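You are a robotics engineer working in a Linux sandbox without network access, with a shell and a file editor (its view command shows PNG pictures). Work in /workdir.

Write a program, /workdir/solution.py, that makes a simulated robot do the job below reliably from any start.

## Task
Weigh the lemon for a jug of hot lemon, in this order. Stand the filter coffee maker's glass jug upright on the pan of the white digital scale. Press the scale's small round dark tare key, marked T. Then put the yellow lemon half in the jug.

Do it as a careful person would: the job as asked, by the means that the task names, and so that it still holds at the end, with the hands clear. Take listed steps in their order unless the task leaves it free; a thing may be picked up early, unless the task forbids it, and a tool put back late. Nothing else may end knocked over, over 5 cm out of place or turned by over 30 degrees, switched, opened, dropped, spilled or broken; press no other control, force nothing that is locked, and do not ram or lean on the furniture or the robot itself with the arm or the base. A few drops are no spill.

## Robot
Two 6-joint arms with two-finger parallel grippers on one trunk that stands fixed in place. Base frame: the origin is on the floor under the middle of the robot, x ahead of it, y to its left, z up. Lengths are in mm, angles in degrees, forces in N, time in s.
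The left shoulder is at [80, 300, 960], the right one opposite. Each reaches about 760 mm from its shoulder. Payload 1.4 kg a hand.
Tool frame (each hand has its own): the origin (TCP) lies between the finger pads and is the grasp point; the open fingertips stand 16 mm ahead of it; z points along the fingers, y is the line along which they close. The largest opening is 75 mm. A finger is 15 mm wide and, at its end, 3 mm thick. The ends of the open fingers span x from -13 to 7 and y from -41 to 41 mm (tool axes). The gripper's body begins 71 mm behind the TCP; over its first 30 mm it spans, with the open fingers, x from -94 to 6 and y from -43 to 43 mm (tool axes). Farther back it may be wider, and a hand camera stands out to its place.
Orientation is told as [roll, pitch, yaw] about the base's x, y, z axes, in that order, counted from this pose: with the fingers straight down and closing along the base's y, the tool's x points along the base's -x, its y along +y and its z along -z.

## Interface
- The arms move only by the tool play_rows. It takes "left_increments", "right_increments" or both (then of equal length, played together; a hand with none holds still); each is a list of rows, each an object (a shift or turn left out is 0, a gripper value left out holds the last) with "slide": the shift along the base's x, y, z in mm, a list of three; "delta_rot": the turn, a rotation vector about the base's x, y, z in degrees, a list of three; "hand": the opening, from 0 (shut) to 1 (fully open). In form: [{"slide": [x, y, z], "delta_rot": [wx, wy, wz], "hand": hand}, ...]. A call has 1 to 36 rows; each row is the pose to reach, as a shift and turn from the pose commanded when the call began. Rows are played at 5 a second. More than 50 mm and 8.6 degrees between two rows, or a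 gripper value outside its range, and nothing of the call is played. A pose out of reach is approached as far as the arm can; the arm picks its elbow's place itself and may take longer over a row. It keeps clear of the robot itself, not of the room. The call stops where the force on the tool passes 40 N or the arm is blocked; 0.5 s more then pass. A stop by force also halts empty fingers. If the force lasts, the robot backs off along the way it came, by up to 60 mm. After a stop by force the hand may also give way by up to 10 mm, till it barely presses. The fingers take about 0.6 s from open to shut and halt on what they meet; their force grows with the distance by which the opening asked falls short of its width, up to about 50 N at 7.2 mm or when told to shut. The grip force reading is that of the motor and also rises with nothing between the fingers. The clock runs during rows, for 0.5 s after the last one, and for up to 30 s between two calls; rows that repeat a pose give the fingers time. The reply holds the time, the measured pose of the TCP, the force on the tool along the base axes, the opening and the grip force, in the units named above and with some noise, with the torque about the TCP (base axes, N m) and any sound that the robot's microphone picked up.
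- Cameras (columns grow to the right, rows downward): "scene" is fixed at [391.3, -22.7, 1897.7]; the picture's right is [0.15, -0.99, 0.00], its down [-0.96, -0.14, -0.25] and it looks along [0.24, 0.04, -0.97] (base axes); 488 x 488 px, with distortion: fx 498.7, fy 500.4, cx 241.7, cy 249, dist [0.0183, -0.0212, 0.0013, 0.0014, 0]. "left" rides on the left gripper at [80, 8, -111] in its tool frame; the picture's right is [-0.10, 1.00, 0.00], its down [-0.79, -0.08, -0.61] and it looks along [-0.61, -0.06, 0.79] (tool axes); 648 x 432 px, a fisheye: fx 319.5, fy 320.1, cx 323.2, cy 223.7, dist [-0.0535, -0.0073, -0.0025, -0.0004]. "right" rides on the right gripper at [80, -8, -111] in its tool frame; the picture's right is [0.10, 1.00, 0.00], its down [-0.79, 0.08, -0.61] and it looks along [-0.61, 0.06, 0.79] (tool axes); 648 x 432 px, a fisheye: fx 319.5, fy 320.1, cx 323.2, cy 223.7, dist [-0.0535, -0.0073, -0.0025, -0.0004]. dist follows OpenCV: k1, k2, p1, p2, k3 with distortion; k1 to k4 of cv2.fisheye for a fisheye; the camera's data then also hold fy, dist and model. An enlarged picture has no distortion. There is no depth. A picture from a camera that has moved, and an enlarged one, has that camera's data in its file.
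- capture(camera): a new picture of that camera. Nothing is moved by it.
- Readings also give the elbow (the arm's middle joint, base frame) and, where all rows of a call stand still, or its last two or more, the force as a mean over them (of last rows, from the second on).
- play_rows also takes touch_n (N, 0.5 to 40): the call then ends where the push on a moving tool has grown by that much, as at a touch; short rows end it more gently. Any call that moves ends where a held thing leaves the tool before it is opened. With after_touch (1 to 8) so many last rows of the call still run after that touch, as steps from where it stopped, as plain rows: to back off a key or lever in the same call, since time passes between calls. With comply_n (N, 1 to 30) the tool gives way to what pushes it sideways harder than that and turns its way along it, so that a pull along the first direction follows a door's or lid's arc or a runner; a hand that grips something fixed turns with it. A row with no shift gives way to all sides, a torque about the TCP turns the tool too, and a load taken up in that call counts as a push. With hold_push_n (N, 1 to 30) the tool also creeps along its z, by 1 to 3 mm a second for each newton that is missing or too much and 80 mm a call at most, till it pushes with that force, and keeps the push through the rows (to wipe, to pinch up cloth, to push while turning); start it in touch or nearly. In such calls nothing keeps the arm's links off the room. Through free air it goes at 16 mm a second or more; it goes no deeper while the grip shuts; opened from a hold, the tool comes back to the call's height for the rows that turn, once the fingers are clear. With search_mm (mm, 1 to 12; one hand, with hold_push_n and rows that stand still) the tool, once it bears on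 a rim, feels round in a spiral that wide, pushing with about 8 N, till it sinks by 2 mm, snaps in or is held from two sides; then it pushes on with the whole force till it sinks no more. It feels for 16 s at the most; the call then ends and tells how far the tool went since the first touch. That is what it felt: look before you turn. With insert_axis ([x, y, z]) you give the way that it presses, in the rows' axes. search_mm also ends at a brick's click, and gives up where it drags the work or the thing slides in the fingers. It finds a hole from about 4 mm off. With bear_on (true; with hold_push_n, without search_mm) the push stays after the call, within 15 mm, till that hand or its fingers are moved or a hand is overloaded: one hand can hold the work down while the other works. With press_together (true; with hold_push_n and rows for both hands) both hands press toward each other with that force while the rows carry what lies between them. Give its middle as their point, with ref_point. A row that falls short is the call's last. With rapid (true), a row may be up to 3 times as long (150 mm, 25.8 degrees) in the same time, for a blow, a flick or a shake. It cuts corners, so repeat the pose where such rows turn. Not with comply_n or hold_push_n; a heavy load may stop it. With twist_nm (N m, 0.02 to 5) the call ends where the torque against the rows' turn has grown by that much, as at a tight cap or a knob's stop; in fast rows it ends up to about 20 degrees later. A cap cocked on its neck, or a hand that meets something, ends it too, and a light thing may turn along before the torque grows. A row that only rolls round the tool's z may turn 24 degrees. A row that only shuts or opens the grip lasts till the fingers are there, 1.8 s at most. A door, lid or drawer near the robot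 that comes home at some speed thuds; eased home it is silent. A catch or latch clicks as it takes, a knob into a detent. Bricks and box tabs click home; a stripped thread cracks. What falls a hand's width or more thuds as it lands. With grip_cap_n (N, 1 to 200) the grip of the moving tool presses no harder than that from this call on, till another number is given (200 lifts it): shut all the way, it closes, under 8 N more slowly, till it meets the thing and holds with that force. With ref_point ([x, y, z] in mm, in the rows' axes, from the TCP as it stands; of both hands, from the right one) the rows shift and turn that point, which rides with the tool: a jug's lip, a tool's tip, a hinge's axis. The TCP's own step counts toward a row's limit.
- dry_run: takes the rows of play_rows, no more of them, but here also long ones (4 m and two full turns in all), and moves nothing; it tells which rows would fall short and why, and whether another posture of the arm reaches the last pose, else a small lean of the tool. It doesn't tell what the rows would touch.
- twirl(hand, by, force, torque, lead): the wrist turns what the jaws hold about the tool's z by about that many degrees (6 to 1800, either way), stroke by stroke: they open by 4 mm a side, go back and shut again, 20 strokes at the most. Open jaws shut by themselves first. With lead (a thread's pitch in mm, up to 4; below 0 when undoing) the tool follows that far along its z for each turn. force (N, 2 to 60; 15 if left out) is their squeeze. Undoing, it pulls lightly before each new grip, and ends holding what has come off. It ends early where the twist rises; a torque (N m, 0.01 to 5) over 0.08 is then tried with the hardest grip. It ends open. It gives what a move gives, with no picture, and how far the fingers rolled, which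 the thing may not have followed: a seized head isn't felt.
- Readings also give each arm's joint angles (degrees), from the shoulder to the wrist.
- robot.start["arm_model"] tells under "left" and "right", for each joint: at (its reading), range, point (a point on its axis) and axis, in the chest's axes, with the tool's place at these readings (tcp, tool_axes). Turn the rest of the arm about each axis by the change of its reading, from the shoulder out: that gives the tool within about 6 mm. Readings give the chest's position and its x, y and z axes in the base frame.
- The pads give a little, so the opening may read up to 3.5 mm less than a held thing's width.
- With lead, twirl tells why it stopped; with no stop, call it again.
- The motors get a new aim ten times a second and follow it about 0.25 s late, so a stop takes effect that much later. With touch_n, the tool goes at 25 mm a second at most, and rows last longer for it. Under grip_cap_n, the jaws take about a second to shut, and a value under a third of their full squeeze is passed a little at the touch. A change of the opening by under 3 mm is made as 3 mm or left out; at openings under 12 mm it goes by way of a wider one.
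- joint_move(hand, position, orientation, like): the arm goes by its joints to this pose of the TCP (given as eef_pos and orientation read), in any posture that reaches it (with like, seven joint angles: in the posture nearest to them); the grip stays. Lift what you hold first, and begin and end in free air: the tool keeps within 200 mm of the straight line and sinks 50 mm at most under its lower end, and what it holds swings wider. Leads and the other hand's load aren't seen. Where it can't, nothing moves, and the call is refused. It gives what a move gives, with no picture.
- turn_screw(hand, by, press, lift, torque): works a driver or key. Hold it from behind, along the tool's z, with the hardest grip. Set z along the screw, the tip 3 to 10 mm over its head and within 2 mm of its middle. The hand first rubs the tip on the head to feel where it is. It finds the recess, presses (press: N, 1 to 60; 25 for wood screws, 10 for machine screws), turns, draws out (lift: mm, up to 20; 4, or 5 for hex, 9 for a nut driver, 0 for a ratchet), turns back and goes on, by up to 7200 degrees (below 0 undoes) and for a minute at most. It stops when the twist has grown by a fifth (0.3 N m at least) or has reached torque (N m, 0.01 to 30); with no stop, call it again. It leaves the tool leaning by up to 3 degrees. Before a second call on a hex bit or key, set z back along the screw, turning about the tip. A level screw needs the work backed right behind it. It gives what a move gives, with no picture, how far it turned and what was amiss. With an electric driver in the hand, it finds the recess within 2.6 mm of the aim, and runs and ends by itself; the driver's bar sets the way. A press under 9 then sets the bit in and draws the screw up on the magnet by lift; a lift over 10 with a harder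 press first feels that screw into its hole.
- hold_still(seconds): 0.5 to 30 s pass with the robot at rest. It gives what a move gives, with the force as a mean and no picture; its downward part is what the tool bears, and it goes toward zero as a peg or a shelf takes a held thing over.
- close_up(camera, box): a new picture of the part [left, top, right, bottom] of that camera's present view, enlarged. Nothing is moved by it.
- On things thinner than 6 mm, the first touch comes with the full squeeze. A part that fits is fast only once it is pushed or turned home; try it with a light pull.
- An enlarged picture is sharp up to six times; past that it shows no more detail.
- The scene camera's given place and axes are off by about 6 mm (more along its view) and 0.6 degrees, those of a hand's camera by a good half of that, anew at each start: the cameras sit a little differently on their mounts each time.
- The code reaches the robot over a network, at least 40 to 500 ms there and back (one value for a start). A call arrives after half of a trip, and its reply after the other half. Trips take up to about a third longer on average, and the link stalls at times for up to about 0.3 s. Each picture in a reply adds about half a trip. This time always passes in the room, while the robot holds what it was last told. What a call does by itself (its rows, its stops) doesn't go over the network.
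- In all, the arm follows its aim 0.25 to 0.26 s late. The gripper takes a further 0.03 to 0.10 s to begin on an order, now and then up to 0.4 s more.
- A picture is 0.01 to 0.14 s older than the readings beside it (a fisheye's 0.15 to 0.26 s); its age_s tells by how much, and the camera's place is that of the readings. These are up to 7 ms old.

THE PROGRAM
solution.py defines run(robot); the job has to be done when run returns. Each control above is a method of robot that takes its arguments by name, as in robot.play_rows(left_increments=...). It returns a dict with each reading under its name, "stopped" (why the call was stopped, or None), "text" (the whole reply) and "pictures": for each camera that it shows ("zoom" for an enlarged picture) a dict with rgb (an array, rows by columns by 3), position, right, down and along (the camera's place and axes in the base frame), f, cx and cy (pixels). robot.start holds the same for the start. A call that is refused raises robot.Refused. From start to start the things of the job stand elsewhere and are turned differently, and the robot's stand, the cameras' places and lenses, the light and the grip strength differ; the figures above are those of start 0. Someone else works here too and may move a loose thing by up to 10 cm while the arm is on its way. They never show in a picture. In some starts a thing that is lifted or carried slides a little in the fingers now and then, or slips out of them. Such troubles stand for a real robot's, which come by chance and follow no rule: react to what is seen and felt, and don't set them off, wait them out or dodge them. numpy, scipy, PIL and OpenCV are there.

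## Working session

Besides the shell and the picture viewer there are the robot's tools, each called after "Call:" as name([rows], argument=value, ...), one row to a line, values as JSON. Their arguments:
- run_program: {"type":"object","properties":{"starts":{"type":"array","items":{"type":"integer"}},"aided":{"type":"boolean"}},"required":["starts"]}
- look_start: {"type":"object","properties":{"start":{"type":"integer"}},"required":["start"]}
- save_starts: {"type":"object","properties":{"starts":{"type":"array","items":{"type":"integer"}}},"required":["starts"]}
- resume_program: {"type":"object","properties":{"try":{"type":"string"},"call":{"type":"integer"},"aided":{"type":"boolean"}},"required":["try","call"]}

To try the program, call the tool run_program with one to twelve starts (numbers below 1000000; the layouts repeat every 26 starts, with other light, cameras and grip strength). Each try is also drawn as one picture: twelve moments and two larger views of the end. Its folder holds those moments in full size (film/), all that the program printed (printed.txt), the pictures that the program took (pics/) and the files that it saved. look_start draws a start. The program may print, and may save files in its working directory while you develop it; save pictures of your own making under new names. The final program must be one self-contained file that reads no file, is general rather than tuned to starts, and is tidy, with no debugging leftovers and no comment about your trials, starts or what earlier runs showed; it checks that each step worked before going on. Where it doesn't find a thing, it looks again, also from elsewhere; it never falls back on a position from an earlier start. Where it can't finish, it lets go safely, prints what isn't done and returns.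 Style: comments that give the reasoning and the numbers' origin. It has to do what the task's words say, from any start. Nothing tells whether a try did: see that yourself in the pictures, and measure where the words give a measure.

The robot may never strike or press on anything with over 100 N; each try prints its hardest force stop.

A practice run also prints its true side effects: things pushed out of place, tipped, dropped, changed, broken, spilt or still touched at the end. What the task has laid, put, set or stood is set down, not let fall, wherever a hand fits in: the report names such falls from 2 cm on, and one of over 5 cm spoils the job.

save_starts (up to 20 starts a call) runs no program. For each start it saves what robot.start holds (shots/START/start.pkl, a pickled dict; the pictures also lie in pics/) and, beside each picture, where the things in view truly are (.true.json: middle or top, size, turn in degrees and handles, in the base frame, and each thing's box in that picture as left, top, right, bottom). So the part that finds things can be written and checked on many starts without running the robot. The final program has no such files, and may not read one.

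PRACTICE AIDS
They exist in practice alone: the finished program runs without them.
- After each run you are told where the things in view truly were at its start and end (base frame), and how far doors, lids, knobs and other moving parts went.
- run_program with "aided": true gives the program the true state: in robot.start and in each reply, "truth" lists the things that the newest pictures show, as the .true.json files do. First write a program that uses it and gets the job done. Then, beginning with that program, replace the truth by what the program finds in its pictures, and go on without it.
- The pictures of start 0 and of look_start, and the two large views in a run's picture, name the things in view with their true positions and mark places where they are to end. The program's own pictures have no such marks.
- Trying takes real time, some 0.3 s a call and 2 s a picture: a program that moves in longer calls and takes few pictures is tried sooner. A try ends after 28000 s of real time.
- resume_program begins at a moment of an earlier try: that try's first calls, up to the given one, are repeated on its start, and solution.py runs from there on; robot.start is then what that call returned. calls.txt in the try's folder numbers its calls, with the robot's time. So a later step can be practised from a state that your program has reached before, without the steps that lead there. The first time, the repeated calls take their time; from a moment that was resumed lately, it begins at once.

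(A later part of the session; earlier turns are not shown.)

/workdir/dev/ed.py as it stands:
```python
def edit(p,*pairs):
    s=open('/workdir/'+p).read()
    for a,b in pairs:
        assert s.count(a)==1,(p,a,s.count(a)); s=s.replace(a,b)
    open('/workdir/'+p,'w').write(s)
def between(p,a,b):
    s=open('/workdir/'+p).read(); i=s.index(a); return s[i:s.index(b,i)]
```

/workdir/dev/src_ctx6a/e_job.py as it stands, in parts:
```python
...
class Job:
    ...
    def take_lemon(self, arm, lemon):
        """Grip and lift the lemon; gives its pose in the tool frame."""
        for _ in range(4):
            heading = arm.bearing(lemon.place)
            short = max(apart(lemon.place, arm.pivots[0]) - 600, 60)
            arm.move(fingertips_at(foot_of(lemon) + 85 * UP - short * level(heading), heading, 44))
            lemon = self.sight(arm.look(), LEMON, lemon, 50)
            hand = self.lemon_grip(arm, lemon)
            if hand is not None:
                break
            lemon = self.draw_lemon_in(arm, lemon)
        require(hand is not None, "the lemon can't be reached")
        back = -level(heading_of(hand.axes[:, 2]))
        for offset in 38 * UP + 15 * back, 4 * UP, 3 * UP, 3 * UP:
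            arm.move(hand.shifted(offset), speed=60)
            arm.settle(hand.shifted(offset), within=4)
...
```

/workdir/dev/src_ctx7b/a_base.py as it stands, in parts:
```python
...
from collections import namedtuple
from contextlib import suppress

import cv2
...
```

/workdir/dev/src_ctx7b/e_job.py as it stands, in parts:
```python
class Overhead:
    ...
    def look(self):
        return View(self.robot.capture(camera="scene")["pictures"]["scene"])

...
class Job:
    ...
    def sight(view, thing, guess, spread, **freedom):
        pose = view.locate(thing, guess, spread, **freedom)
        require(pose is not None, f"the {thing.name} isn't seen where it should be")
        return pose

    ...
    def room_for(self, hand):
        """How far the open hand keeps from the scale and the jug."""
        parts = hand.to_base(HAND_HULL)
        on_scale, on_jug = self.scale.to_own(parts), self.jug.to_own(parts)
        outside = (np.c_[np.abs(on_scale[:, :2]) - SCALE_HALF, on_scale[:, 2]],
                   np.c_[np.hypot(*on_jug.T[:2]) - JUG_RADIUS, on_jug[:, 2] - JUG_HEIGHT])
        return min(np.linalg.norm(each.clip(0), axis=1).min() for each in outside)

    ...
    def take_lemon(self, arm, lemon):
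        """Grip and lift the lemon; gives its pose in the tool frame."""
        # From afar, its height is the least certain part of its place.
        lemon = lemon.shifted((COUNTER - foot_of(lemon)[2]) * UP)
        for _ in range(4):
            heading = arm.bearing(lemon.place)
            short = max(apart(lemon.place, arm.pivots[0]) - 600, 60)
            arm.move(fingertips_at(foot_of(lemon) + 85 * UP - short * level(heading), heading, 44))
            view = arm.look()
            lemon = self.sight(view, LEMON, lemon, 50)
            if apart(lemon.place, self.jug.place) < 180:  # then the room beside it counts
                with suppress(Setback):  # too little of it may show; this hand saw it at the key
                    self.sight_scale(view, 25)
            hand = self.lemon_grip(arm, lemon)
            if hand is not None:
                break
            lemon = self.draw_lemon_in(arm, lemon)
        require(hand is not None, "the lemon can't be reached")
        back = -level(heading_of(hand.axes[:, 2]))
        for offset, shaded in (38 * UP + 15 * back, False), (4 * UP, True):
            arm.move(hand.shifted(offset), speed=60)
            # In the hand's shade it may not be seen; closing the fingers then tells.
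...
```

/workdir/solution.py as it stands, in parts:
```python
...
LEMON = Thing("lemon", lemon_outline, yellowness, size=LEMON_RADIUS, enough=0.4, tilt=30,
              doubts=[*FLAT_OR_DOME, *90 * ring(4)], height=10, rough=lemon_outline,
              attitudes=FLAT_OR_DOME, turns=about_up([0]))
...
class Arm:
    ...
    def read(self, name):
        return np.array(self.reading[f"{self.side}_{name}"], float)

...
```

```bash
cd /workdir && python - <<'E'
exec(open('/workdir/dev/ed.py').read())
edit('src/e_job.py',
(between('src/e_job.py','            view = arm.look()\n            lemon = self.sight(view, LEMON','            hand = self.lemon_grip'),
'''            lemon = self.sight(arm.look(), LEMON, lemon, 50)
'''),
('''        """How far the open hand keeps from the scale and the jug."""''',
'''        """How far the open hand keeps from the scale and the jug, as it saw them at the key."""'''))
edit('src/a_base.py',("from contextlib import suppress\n",""))
E
sh dev/build.sh final; sed -n '/def press_tare/,$p' solution.py; sh dev/show.sh 031_start112 'fingers'; sh dev/show.sh 031_start126 'fingers'
```

```text
    def press_tare(self):
        self.find_scale()
        key = self.scale.to_base(KEY)
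        able = [arm for arm in (self.right, self.left)
                if arm.reaches(fingertips_at(key, arm.bearing(key), 38), spare=15)]
        require(able, "the tare key is out of reach")
        arm = able[0]

        def over_key(height):
            return fingertips_at(self.scale.to_base(KEY + height * UP), arm.bearing(key), 38)

        def aim(height, spread):
            arm.move(over_key(height), speed=40 + height, opening=0)
            self.sight_scale(arm.look(), spread)

        aim(70, 50)
        # A key may take from 2 to 40 N; no harder than it needs.
        for force in 7, 14, 25, 38:
            aim(20, 15)
            aim(5, 10)
            arm.push_down(force, TIP)
            arm.move(over_key(40), speed=60)
            if self.digits_shown(arm, self.overhead) == 1:
                return self.withdraw(arm)
        raise Setback("the display doesn't go to zero")

    # -- the lemon

    def add_lemon(self):
        self.find_scale()
        if not self.lemon_in_jug():
            lemon = self.find(LEMON, [self.right, self.overhead, self.left])
            arm = self.right
            self.drop_lemon(arm, self.take_lemon(arm, lemon))
            self.withdraw(arm)
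            require(self.lemon_in_jug(), "the lemon isn't seen in the jug")
        require(self.digits_shown(self.overhead, self.right) == 2,
                "the scale doesn't show the lemon's weight")

    def lemon_in_jug(self):
        """Whether there is yellow on the jug's floor, seen from above."""
        radii = 50 * np.sqrt(np.arange(30) / 30)  # rings of equal area
        floor = self.stood.to_base(np.multiply.outer(radii, ring(30)) + 15 * UP)
        for view, scale in self.enlarge([self.overhead], self.stood.place, 100):
            yellow = view.sample(yellowness(view.rgb), view.project(scale.to_base(floor)))
            return np.mean(yellow > 0.8) > 0.04  # it covers a quarter, but the collar may hide some
        return False

    def room_for(self, hand):
        """How far the open hand keeps from the scale and the jug, as it saw them at the key."""
        parts = hand.to_base(HAND_HULL)
        on_scale, on_jug = self.scale.to_own(parts), self.jug.to_own(parts)
        outside = (np.c_[np.abs(on_scale[:, :2]) - SCALE_HALF, on_scale[:, 2]],
                   np.c_[np.hypot(*on_jug.T[:2]) - JUG_RADIUS, on_jug[:, 2] - JUG_HEIGHT])
        return min(np.linalg.norm(each.clip(0), axis=1).min() for each in outside)

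    def lemon_grip(self, arm, lemon):
        """The hand around the lemon's widest part with its fingertips on the worktop, or None.

        Fingers that pinch the dome anywhere else may squeeze it out. At a lean of 55 degrees
        the camera, which hangs under the hand, comes down to the worktop.
        """
        foot, ahead = foot_of(lemon), 1 if lemon.tilt < 90 else 6
        options = []
        for swing in range(-60, 61, 10):
            heading = arm.bearing(foot) + swing
            # A nearly straight arm moves unsteadily, so it keeps some reach to spare.
            for lean, spare in (35, 35), (40, 30), (44, 25), (48, 20), (51, 15):
                hand = fingertips_at(foot + ahead * level(heading), heading, lean)
                if arm.reaches(hand, spare):
                    room = self.room_for(hand.shifted(8 * UP))  # it may lie on the scale
                    if room > 3:
                        options.append((min(room, 12) - abs(swing) / 15 + spare / 10, hand))
                    break
        return best_of(options)

    def draw_lemon_in(self, arm, lemon):
        """Drag the lemon under the back of a finger to where it can be gripped.

        Rolled on its side, the hand has its camera beside it: it can lie flatter, and so
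        reaches 100 mm farther.
        """
        def beside_scale(place):  # 60 mm leave room for a finger
            x, y, z = self.scale.to_own(place)
            return self.scale.to_base([x, np.copysign(max(abs(y), SCALE_HALF[1] + 60), y), z])

        def on_top(foot, axes):
            return Pose(foot - axes @ (UNDER_FINGER * [1, -np.sign(axes[2, 1]), 1]), axes)

        foot = foot_of(lemon)
        heading = arm.bearing(foot)
        excess = max(apart(foot, arm.pivots[0]) - 620, 0)
        stops = [beside_scale(foot), beside_scale(foot - excess * level(heading))]
        # The wrist keeps as far to the left as the jug allows: on the right is the sink's wall.
        options = [tool_axes(heading + swing, lean) @ turn(roll * UP) for roll in (90, -90)
                   for swing in (-20, -10, 0, 15) for lean in range(60, 86, 5)]
        options = [axes for axes in options if arm.reaches(on_top(foot, axes), spare=15)]
        require(options, "the lemon lies out of reach")
        axes = max(options, key=lambda axes: min(15, *(self.room_for(on_top(place, axes))
                                                       for place in [foot, *stops])))
        arm.move(on_top(foot + 50 * UP - 50 * level(heading), axes), speed=80)
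        lemon = self.sight(arm.look(), SAME_LEMON, lemon, 30)
        arm.move(on_top(foot_of(lemon) + 15 * UP, axes), speed=80)
        lemon = arm.look().locate(SAME_LEMON, lemon, 15) or lemon  # the finger may hide it
        arm.move(on_top(foot_of(lemon) + 3 * UP, axes), speed=30)
        arm.load = 3 * UP, TIP  # N; soft food dents from 7 on
        try:
            way = [on_top(np.r_[place[:2], foot_of(lemon)[2]], axes) for place in stops]
            arm.move(arm.pose, *way, speed=40)
        finally:
            arm.load = None
        arm.move(on_top(stops[-1] + 60 * UP, axes), speed=60)
        return Pose(stops[-1] + lemon.place - foot_of(lemon), lemon.axes)

    def take_lemon(self, arm, lemon):
        """Grip and lift the lemon; gives its pose in the tool frame."""
        # From afar, its height is the least certain part of its place.
        lemon = lemon.shifted((COUNTER - foot_of(lemon)[2]) * UP)
        for _ in range(4):
            heading = arm.bearing(lemon.place)
            short = max(apart(lemon.place, arm.pivots[0]) - 600, 60)
            arm.move(fingertips_at(foot_of(lemon) + 85 * UP - short * level(heading), heading, 44))
            lemon = self.sight(arm.look(), LEMON, lemon, 50)
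            hand = self.lemon_grip(arm, lemon)
            if hand is not None:
                break
            lemon = self.draw_lemon_in(arm, lemon)
        require(hand is not None, "the lemon can't be reached")
        back = -level(heading_of(hand.axes[:, 2]))
        for offset, shaded in (38 * UP + 15 * back, False), (4 * UP, True):
            arm.move(hand.shifted(offset), speed=60)
            # In the hand's shade it may not be seen; closing the fingers then tells.
            seen = arm.look().locate(SAME_LEMON, lemon, 15) or shaded and lemon
            # The open fingers have 11 mm to spare on each side.
            require(seen and apart(seen.place, lemon.place) < 11, "the lemon has been moved")
            hand, lemon = hand.shifted(seen.place - lemon.place), seen
        arm.move(hand, speed=20)
        arm.push_down(1.5, TIP)
        self.way_back[arm] = [hand.shifted(20 * UP)]
        arm.grip(0, force=12)
        gripped = arm.opening
        require(20 < gripped < 56, "the fingers missed the lemon")  # it is 52 across and 26 high
        held = arm.pose.inverse().carrying(lemon)
        arm.load = -LEMON_WEIGHT * UP, held.place
        arm.move(hand.shifted(25 * UP + 8 * back), speed=40)
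        require(arm.holds and arm.opening > gripped - 6, "the lemon slips in the fingers")
        return held

    def in_mouth(self, arm, height):
        """The hand with its fingertips so far over the rim, its camera clear of the handle."""
        mouth = self.jug.to_base(JUG_HEIGHT * UP)
        aside = wrap(arm.bearing(mouth) - self.jug.heading)
        heading = self.jug.heading + np.copysign(max(abs(aside), 45), aside)
        for lean in range(45, 71, 5):
            if arm.reaches(fingertips_at(mouth + 45 * UP, heading, lean), spare=20):
                return fingertips_at(mouth + height * UP, heading, lean)
        raise Setback("the jug's mouth is out of reach")

    def drop_lemon(self, arm, held):
        """Let the lemon go just inside the jug's mouth; the hand doesn't fit in farther."""
        above = self.in_mouth(arm, 35)
        # It goes low as far as there is open worktop, up to 180 mm from the jug, and rises there.
        side = level(heading_of(arm.pose.place - above.place))
        beside = above.shifted(np.clip(apart(arm.pose.place, above.place), 125, 180) * side)
        low = Pose(np.r_[beside.place[:2], arm.pose.place[2] + 25], arm.pose.axes)
        self.way_back[arm][:0] = above, beside, low
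        arm.move(low, beside, above)
        for height, spread in (18, 25), (8, 10):
            view = arm.look()
            view.cover(arm.pose.carrying(held).to_base(LEMON_HULL))
            self.jug = self.sight(view, JUG, self.jug, spread)
            arm.move(self.in_mouth(arm, height), speed=50)
        arm.move(self.in_mouth(arm, -15), speed=30)
        del self.way_back[arm]
        arm.grip(60)
        arm.load = None
        arm.move(self.in_mouth(arm, 30), speed=50)


def run(robot):
    job = Job(robot)
    steps = {"getting ready": job.get_ready,
             "standing the jug on the scale": job.stand_jug,
             "pressing the tare key": job.press_tare,
             "putting the lemon in the jug": job.add_lemon}

    def succeeds(action, name):
        try:
            action()
            return True
        except (Setback, robot.Refused) as trouble:
            print(f"Setback in {name}: {trouble}")
            return False

    for done, (name, step) in enumerate(steps.items()):
        for _ in range(ATTEMPTS):
            if succeeds(step, name):
                break
            any(succeeds(job.let_go, "letting go") for _ in range(3))
        else:
            print("Not done:", ", ".join(list(steps)[done:]))
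            return
    print("Done: the jug stands on the tared scale, with the lemon in it.")
 see #2 v0 fingers 0.41 [467.9 251. 965.5] h 179.7 tilt 115.5 
 see #5 v1 fingers 0.70 [398.7 -301.8 967.8] h -180 tilt 135.8 
 see #2 v0 fingers 0.44 [462.4 248.6 971.6] h 179.7 tilt 114.8 
 see #5 v1 fingers 0.68 [390.9 -300. 970.7] h -179.4 tilt 135.9 
```

```bash
cd /workdir && wc -l solution.py && python3 -c "import ast;ast.parse(open('solution.py').read())" && grep -n "truth\|open(\|hook" solution.py | head; python3 -m pyflakes solution.py 2>/dev/null | head
```

```text
1278 solution.py
```

```bash
cd /workdir && sed -n 1,420p solution.py
```

```text
"""Weigh a lemon: stand the glass jug on the scale, press the tare key, put the lemon half in.

Seeing. The scale, the jug and the lemon are each described by the outline that they show from
a given eye. That outline is searched for among a picture's edges and then fitted to them, which
gives the thing's place and attitude from one picture.

Moving. The joints are soft and their readings are some degrees off. So commands allow for
friction and load, the hand's true tilt is taken from the room's lines, and every fine move goes
by a fresh picture from the hand that makes it.

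Checking. The display tells whether each step has worked: three digits with the jug on the pan
("300 g"), one after the tare key ("0 g") and two with the lemon in the jug ("40 g"). After a
setback the hands put down what they hold, go to rest, and the step begins again with a new look.

Lengths are in mm, angles in degrees and forces in N; places are in the base frame unless said.
"""

from collections import namedtuple

import cv2
import numpy as np
from scipy.optimize import lsq_linear
from scipy.spatial.transform import Rotation

UP = np.array([0.0, 0.0, 1.0])
FINGERS_DOWN = np.diag([-1.0, 1.0, -1.0])  # tool axes at orientation [0, 0, 0]


class Setback(Exception):
    """An attempt went wrong; the message says how."""


def require(condition, complaint):
    if not condition:
        raise Setback(complaint)


def best_of(options):
    """From pairs of a merit and a choice, the choice with the highest merit; None of none."""
    return max(options, key=lambda option: option[0], default=(0, None))[1]


# ---------------------------------------------------------------- geometry

def turn(vector):
    """Rotation matrix of a rotation vector in degrees."""
    return cv2.Rodrigues(np.radians(np.asarray(vector, float)))[0]


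def turn_vector(matrix):
    return Rotation.from_matrix(matrix).as_rotvec(degrees=True)


def unit(v):
    return v / (np.linalg.norm(v, axis=-1, keepdims=True) + 1e-12)


def level(heading):
    """Horizontal unit vector(s) of a heading in degrees."""
    a = np.radians(heading)
    return np.stack([np.cos(a), np.sin(a), 0 * a], -1)


def heading_of(v):
    return float(np.degrees(np.arctan2(v[1], v[0])))


def wrap(angle):
    return (angle + 180) % 360 - 180


def apart(a, b):
    """Horizontal distance of two points."""
    return float(np.hypot(a[0] - b[0], a[1] - b[1]))


def tool_axes(heading, lean):
    """Fingers leaning from straight down toward a heading, jaws level."""
    return turn(heading * UP) @ turn([0, -lean, 0]) @ FINGERS_DOWN


class Pose:
    """Place and axes (columns) of a thing or a tool in the base frame."""

    def __init__(self, place, axes):
        self.place, self.axes = np.array(place, float), np.array(axes, float)

    @classmethod
    def upright(cls, place, heading):
        return cls(place, turn(heading * UP))

    def to_base(self, points):
        return self.place + np.asarray(points, float) @ self.axes.T

    def to_own(self, points):
        return (np.asarray(points, float) - self.place) @ self.axes

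    def shifted(self, shift):
        return Pose(self.place + shift, self.axes)

    def turned(self, vector, about=None):
        about = self.place if about is None else about
        return Pose(about + turn(vector) @ (self.place - about), turn(vector) @ self.axes)

    def way_to(self, goal, stride, angle):
        """Poses on the straight way to the goal, at most so many mm and degrees apart."""
        shift, swing = goal.place - self.place, turn_vector(goal.axes @ self.axes.T)
        count = int(max(np.linalg.norm(shift) / stride, np.linalg.norm(swing) / angle)) + 1
        return [self.shifted(part * shift).turned(part * swing)
                for part in np.arange(1, count + 1) / count]

    def carrying(self, inner):
        """Base pose of something whose pose is given in this frame."""
        return Pose(self.to_base(inner.place), self.axes @ inner.axes)

    def inverse(self):
        return Pose(-self.place @ self.axes, self.axes.T)

    @property
    def heading(self):
        return heading_of(self.axes[:, 0])

    @property
    def tilt(self):
        return float(np.degrees(np.arccos(np.clip(self.axes[2, 2], -1, 1))))


# ---------------------------------------------------------------- the things
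# Sizes are in mm, measured on pictures of the things. An outline function
# gives, for an eye in the thing's own frame, the edges seen from there.

COUNTER = 790.0  # height of the worktop; only where searches are centred

# Scale: origin in the middle of its top, x from the display toward the back.
SCALE_HALF = np.array([110.0, 85.0])
SCALE_HEIGHT = 18.0
PAN = np.array([18.0, 0.0, 0.0])  # middle of the 140 x 146 weighing area
KEY = np.array([-86.0, -55.0, 3.0])  # middle of the tare key's top
KEY_RADIUS = 9.2
DISPLAY = np.array([-85.4, 0.0, 0.0])
DISPLAY_HALF = np.array([12.0, 30.0])

# Jug: origin in the middle of its foot, x from the handle toward the spout.
JUG_HEIGHT = 129.0
JUG_RADIUS = 61.0
COLLAR_RADIUS, COLLAR_FOOT = 52.2, 102.0
MOUTH_RADIUS = 47.0
GLASS = np.array([[57.7, 8], [61, 57], [50.5, 99]])  # radius, height
HANDLE = np.array([[55, 118], [87, 115.5], [99, 109], [102.6, 96], [100.4, 60],
                   [97.5, 41], [89.6, 35], [72, 32]])  # its middle line, likewise
HANDLE_RADIUS = 8.0

# Lemon half: origin in the middle of its cut face, z through the dome.
LEMON_RADIUS = 25.9
LEMON_WEIGHT = 0.39  # N; the scale shows 40 g

# Hand, in the tool frame.
FULL_OPENING = 75.0
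TIP = np.array([5.5, 0.0, 15.0])  # the fingertips' corner that is lowest when they lean
# An open finger as its camera sees it: up the inner edge, over the tip, down the outer.
FINGER = np.array([[-41.4, 37.5, -35], [-7.8, 37.5, 15], [5.4, 37.5, 15.8], [6, 39.8, 15.8],
                   [8, 44, -15], [9, 51.4, -35], [10, 56.5, -50]])


def along(corners, spacing):
    """Evenly spaced points on a polyline."""
    corners = np.asarray(corners, float)
    run = np.r_[0, np.cumsum(np.linalg.norm(np.diff(corners, axis=0), axis=1))]
    at = np.linspace(0, run[-1], int(run[-1] / spacing) + 2)
    return np.stack([np.interp(at, run, column) for column in corners.T], -1)


def ring(count):
    return level(np.arange(count) * 360 / count)


# Corners of what a thing hides, and the parts of the open hand that come near the worktop.
JUG_HULL = np.r_[JUG_RADIUS * ring(10), JUG_RADIUS * ring(10) + JUG_HEIGHT * UP]
LEMON_HULL = LEMON_RADIUS * np.r_[1.1 * ring(8), 0.7 * ring(8) + UP]
HAND_SIDE = np.r_[FINGER, [[14, 66, -64], [-94, 43, -71], [-94, 43, -101],  # the body
                           [105, 30, -105], [105, 30, -135]]]  # the camera
HAND_HULL = np.r_[HAND_SIDE, HAND_SIDE * [1, -1, 1]]


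def edge(points, eye, bright=None):
    """Rows of point, tangent and whether the brighter side is known.

    `bright` points to that side; the tangent is turned so that it tells it.
    """
    tangent = unit(np.gradient(points, axis=0))
    if bright is not None:
        tangent *= np.sign(np.sum(np.cross(tangent, points - eye) * bright, -1))[:, None]
    return np.c_[points, tangent, np.full(len(points), bright is not None)]


def scale_outline(eye):
    corner = 25.0  # radius of the plate's corners; the plate is 5 thick
    arcs = level(np.add.outer(np.arange(4) * 90, np.linspace(0, 90, 6)))
    middles = np.sign(arcs[:, 2]) * np.r_[SCALE_HALF - corner, 0]
    rim = (middles[:, None] + corner * arcs).reshape(-1, 3)
    rim = along(np.r_[rim, rim[:1]], 8)[:-1]
    outward = np.cross(np.gradient(rim, axis=0), UP)
    rim[:, 2] = np.where(np.sum((eye - rim) * outward, 1) > 0, -5, -0.5)
    spokes = ring(16)
    key = KEY + KEY_RADIUS * spokes
    key[np.sum((eye - key) * spokes, 1) > 0, 2] = 0
    box = np.array([[1, 1, 0], [-1, 1, 0], [-1, -1, 0], [1, -1, 0]]) * np.r_[DISPLAY_HALF, 0]
    sides = [edge(DISPLAY + along([a, b], 8)[1:-1], eye, a + b)
             for a, b in zip(box, np.roll(box, 1, 0))]
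    return np.vstack([edge(rim, eye, -outward), edge(key, eye, spokes), *sides])


def body_outline(eye):
    """The jug without its handle: the cream collar, and the dark glass below it."""
    spokes = ring(48)
    facing = spokes @ eye > COLLAR_RADIUS
    top = edge(COLLAR_RADIUS * spokes + JUG_HEIGHT * UP, eye)
    parts = [edge(COLLAR_RADIUS * spokes + COLLAR_FOOT * UP, eye, UP)[facing],
             top if eye[2] > JUG_HEIGHT + 15 else top[facing],
             edge(52 * spokes + 2 * UP, eye, -UP)[facing][::2]]
    collar = along([[COLLAR_RADIUS, COLLAR_FOOT + 3], [COLLAR_RADIUS, JUG_HEIGHT - 3]], 6)
    for profile in collar, along(GLASS, 7):
        radius, height = profile.T
        flare = np.gradient(radius, height)
        # Where the line of sight grazes a turned surface.
        cosine = (radius + flare * (eye[2] - height)) / np.hypot(*eye[:2])
        for side in -1, 1:
            out = level(heading_of(eye) + side * np.degrees(np.arccos(cosine.clip(-1, 1))))
            parts.append(edge(radius[:, None] * out + height[:, None] * UP, eye))
    return np.vstack(parts)


def jug_outline(eye):
    # The handle is a chain of balls; its outline is what no other ball covers.
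    balls = np.insert(along(HANDLE * [-1, 1], 5), 1, 0, axis=1)
    sight = unit(balls - eye)
    course = unit(np.cross(sight, np.cross(np.gradient(balls, axis=0), sight)))
    out = ring(12) @ np.stack([course, np.cross(course, sight), sight], 1)
    border = balls[:, None] + HANDLE_RADIUS * out
    bare = np.linalg.norm(np.cross(unit(border - eye)[:, :, None], balls - eye), axis=3).min(2)
    bare = bare > HANDLE_RADIUS - 0.3
    handle = np.c_[border[bare], np.cross(out, sight[:, None])[bare], np.ones(bare.sum())]
    body = body_outline(eye)
    beside = np.linalg.norm(np.cross(unit(body[:, None, :3] - eye), balls - eye), axis=2).min(1)
    return np.vstack([body[beside > HANDLE_RADIUS + 1], handle])


def lemon_outline(eye):
    spokes, distance = ring(48), np.linalg.norm(eye)
    sight = eye / distance
    first = unit(np.cross(sight, [0.01, 0, 1]))
    spread = spokes @ np.array([first, np.cross(sight, first), sight])
    sine = LEMON_RADIUS / distance
    dome = LEMON_RADIUS * (np.sqrt(1 - sine ** 2) * spread + sine * sight)
    # The cut's rim is part of the outline where just one face next to it is seen.
    shows = (spokes @ eye > LEMON_RADIUS) == (eye[2] > 0)
    return np.vstack([edge(dome, eye, -spread)[dome[:, 2] > 0],
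                      edge(LEMON_RADIUS * spokes, eye, -spokes)[shows]])


def fingers_outline(eye):
    return np.vstack([edge(along(FINGER * flip, 3), eye) for flip in ([1, 1, 1], [1, -1, 1])])


def brightness(rgb):
    """Mostly blue, which parts cream and white from wood, tiles and tinted glass.

    It is logarithmic, so that an edge counts the same in light and in shade.
    """
    return np.log(rgb @ np.float32([0.1, 0.2, 0.7]) + 15)


def yellowness(rgb):
    """1 to 3 on the lemon, and next to nothing on what is grey, cream or orange."""
    red, green, blue = np.moveaxis(rgb, 2, 0)
    return (green - blue - 0.5 * np.abs(red - green)) / 40


def about_up(angles):
    return np.outer(angles, UP)


# channel: in which its edges are sought. size: radius of its outline.
# enough: share of the outline that has to lie on edges. It is lowest for the jug, whose tinted
#     glass hardly shows against a dark worktop; clutter alone gives 0.2 to 0.3.
# tilt: degrees by which it may be off level. doubts: turns tried around a guess.
# For a search of the whole worktop: the height of its origin there, a rough outline that is
#     tried in each attitude, and the turns from those.
Thing = namedtuple("Thing", "name outline channel size enough tilt doubts "
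                            "height rough attitudes turns", defaults=[None] * 4)
SCALE = Thing("scale", scale_outline, brightness, size=140, enough=0.45, tilt=1,
              doubts=about_up([-3, 0, 3]), height=SCALE_HEIGHT, rough=scale_outline,
              attitudes=about_up(range(0, 180, 10)), turns=about_up([-4, 0, 4, 176, 180, 184]))
JUG = Thing("jug", jug_outline, brightness, size=70, enough=0.35, tilt=1,
            doubts=about_up([-6, 0, 6]), height=25, rough=body_outline,
            attitudes=about_up([0]), turns=about_up(range(-120, 120, 4)))
FLAT_OR_DOME = [0 * UP, [180, 0, 0]]
LEMON = Thing("lemon", lemon_outline, yellowness, size=LEMON_RADIUS, enough=0.4, tilt=30,
              doubts=[*FLAT_OR_DOME, *90 * ring(4)], height=10, rough=lemon_outline,
              attitudes=FLAT_OR_DOME, turns=about_up([0]))
SAME_LEMON = LEMON._replace(doubts=about_up([0]))  # once it is known which way up it lies
FINGERS = Thing("fingers", fingers_outline, brightness, size=60, enough=0.35, tilt=0.01,
                doubts=about_up([0]))


# ---------------------------------------------------------------- pictures

class View:
    """A picture, and the camera that maps the base frame onto it."""

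    def __init__(self, picture):
        self.rgb = np.asarray(picture["rgb"], np.float32)
        axes = np.transpose([picture["right"], picture["down"], picture["along"]])
        self.camera = Pose(picture["position"], Rotation.from_matrix(axes).as_matrix())
        self.focal = np.array([picture["f"], picture.get("fy", picture["f"])], float)
        self.centre = np.array([picture["cx"], picture["cy"]], float)
        self.fisheye = picture.get("model") == "fisheye"
        self.lens = np.array(picture.get("dist", np.zeros(5)), float)
        self.size = np.array(self.rgb.shape[1::-1])
        self.maps = {}
        self.free = np.ones(self.rgb.shape[:2], np.uint8)  # 0 where the own hand is
        self.free[[0, -1]] = self.free[:, [0, -1]] = 0
        if self.fisheye:  # black outside the lens's circle
            rows, columns = np.indices(self.free.shape)
            self.free[np.hypot(columns - self.centre[0], rows - self.centre[1]) > 312] = 0

    def project(self, points):
        x, y, z = np.moveaxis(self.camera.to_own(points), -1, 0)
        if self.fisheye:
            radius = np.hypot(x, y) + 1e-9
            angle = np.minimum(np.arctan2(radius, z), 1.5)
            gain = angle * np.polyval(np.r_[self.lens[3::-1], 1], angle ** 2) / radius
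        else:  # the tangential terms come to under half a pixel
            z = np.maximum(z, 1)
            square = np.minimum((x * x + y * y) / z ** 2, 1)
            gain = np.polyval(np.r_[self.lens[1::-1], 1], square) / z
        return np.stack([x * gain, y * gain], -1) * self.focal + self.centre

    def ray(self, pixels):
        """Directions of pixels in the base frame; the lens's formula is undone by iteration."""
        flat = (np.asarray(pixels, float) - self.centre) / self.focal
        seen = np.linalg.norm(flat, axis=-1, keepdims=True) + 1e-9
        terms, true = np.r_[self.lens[3::-1] if self.fisheye else self.lens[1::-1], 1], seen
        for _ in range(8):
            true = seen / np.polyval(terms, true ** 2)
        angle = true if self.fisheye else np.arctan(true)
        own = np.concatenate([flat / seen * np.sin(angle), np.cos(angle)], -1)
        return own @ self.camera.axes.T

    def sample(self, image, pixels):
        pixels = np.asarray(pixels, np.float32)
        return cv2.remap(image, pixels[..., 0], pixels[..., 1], cv2.INTER_LINEAR)

    def indices(self, pixels):
        """Rows and columns; what lies outside falls on the border, which isn't free."""
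        columns, rows = np.moveaxis(np.rint(pixels).astype(int).clip(0, self.size - 1), -1, 0)
        return rows, columns

    def cover(self, points):
        """Mark the part of the picture as hidden that a convex body takes up."""
        rim = np.vstack([along([a, b], 10) for a in points for b in points])
        hull = cv2.convexHull(self.project(rim).astype(np.int32))
        cv2.fillConvexPoly(self.free, hull, 0)
        cv2.polylines(self.free, [hull], True, 0, 7)

    def slopes(self, channel, blur=0.8):
        smooth = cv2.GaussianBlur(channel(self.rgb), (0, 0), blur)
        return np.dstack(np.gradient(smooth)[::-1])

    def edges(self, outline, pose):
        """An outline's points, their pixels, the normals there and which have a bright side."""
        rows = outline(pose.to_own(self.camera.place))
        points = pose.to_base(rows[:, :3])
        pixels = self.project(points)
        tangent = unit(self.project(points + rows[:, 3:6] @ pose.axes.T) - pixels)
        return points, pixels, tangent[:, ::-1] * [1, -1], rows[:, 6] > 0

    def room_axes(self):
        """The room's three directions as this view has them, by tiles, frames and worktop.

        A straight edge spans a plane with the eye, and that plane holds the edge's direction.
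        """
        slopes = self.slopes(brightness, 1.0)
        products = cv2.GaussianBlur(slopes[..., [0, 0, 1]] * slopes[..., [0, 1, 1]], (0, 0), 3)
        xx, xy, yy = np.moveaxis(products, 2, 0)
        straight = np.hypot(xx - yy, 2 * xy)
        free = cv2.erode(self.free, np.ones((9, 9))) > 0
        rows, columns = np.nonzero(free & (straight > 0.9 * (xx + yy)) & (straight > 0.02 ** 2))
        normal = np.arctan2(2 * xy, xx - yy)[rows, columns] / 2
        pixels, tangent = np.c_[columns, rows], np.c_[-np.sin(normal), np.cos(normal)]
        planes = unit(np.cross(self.ray(pixels), self.ray(pixels + tangent)))
        axes = np.eye(3)
        for width in np.radians([6, 6, 4, 4, 3, 3, 2, 2, 2, 2, 2, 2]):
            miss = (planes @ axes).ravel()
            jacobian = np.cross(axes.T, planes[:, None]).reshape(-1, 3)
            weighted = jacobian.T / (1 + (miss / width) ** 2) ** 2
            step = np.linalg.solve(weighted @ jacobian + 5 * np.eye(3), -weighted @ miss)
            axes = turn(np.degrees(step)) @ axes
        return axes

    def edge_maps(self, channel):
        """For 16 directions, without and with a bright side: has a pixel such an edge near it?

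        Clutter has edges everywhere, so only what exceeds the mean around it counts.
        """
        if channel not in self.maps:
            slopes = self.slopes(channel, 1.5)
            steep = np.linalg.norm(slopes, axis=2)
            cosines = np.tensordot(np.float32(ring(16)[:, :2]), slopes, (1, 2)) / (steep + 1e-6)
            maps = cosines.clip(0) ** 6 * (steep / 0.1).clip(0, 1)
            maps = np.concatenate([np.maximum(maps, np.roll(maps, 8, 0)), maps])
            maps = [cv2.dilate(each, np.ones((5, 5))) for each in maps]
            maps = [each - cv2.blur(each, (41, 41)) for each in maps]
            self.maps[channel] = np.array(maps) * self.free
        return self.maps[channel]

    def search(self, thing, guesses, spread, step=3):
        """The guessed poses, each shifted by up to `spread` mm onto edges; the best first.

        The shifts move or scale the outline by `step` pixels at a time.
```

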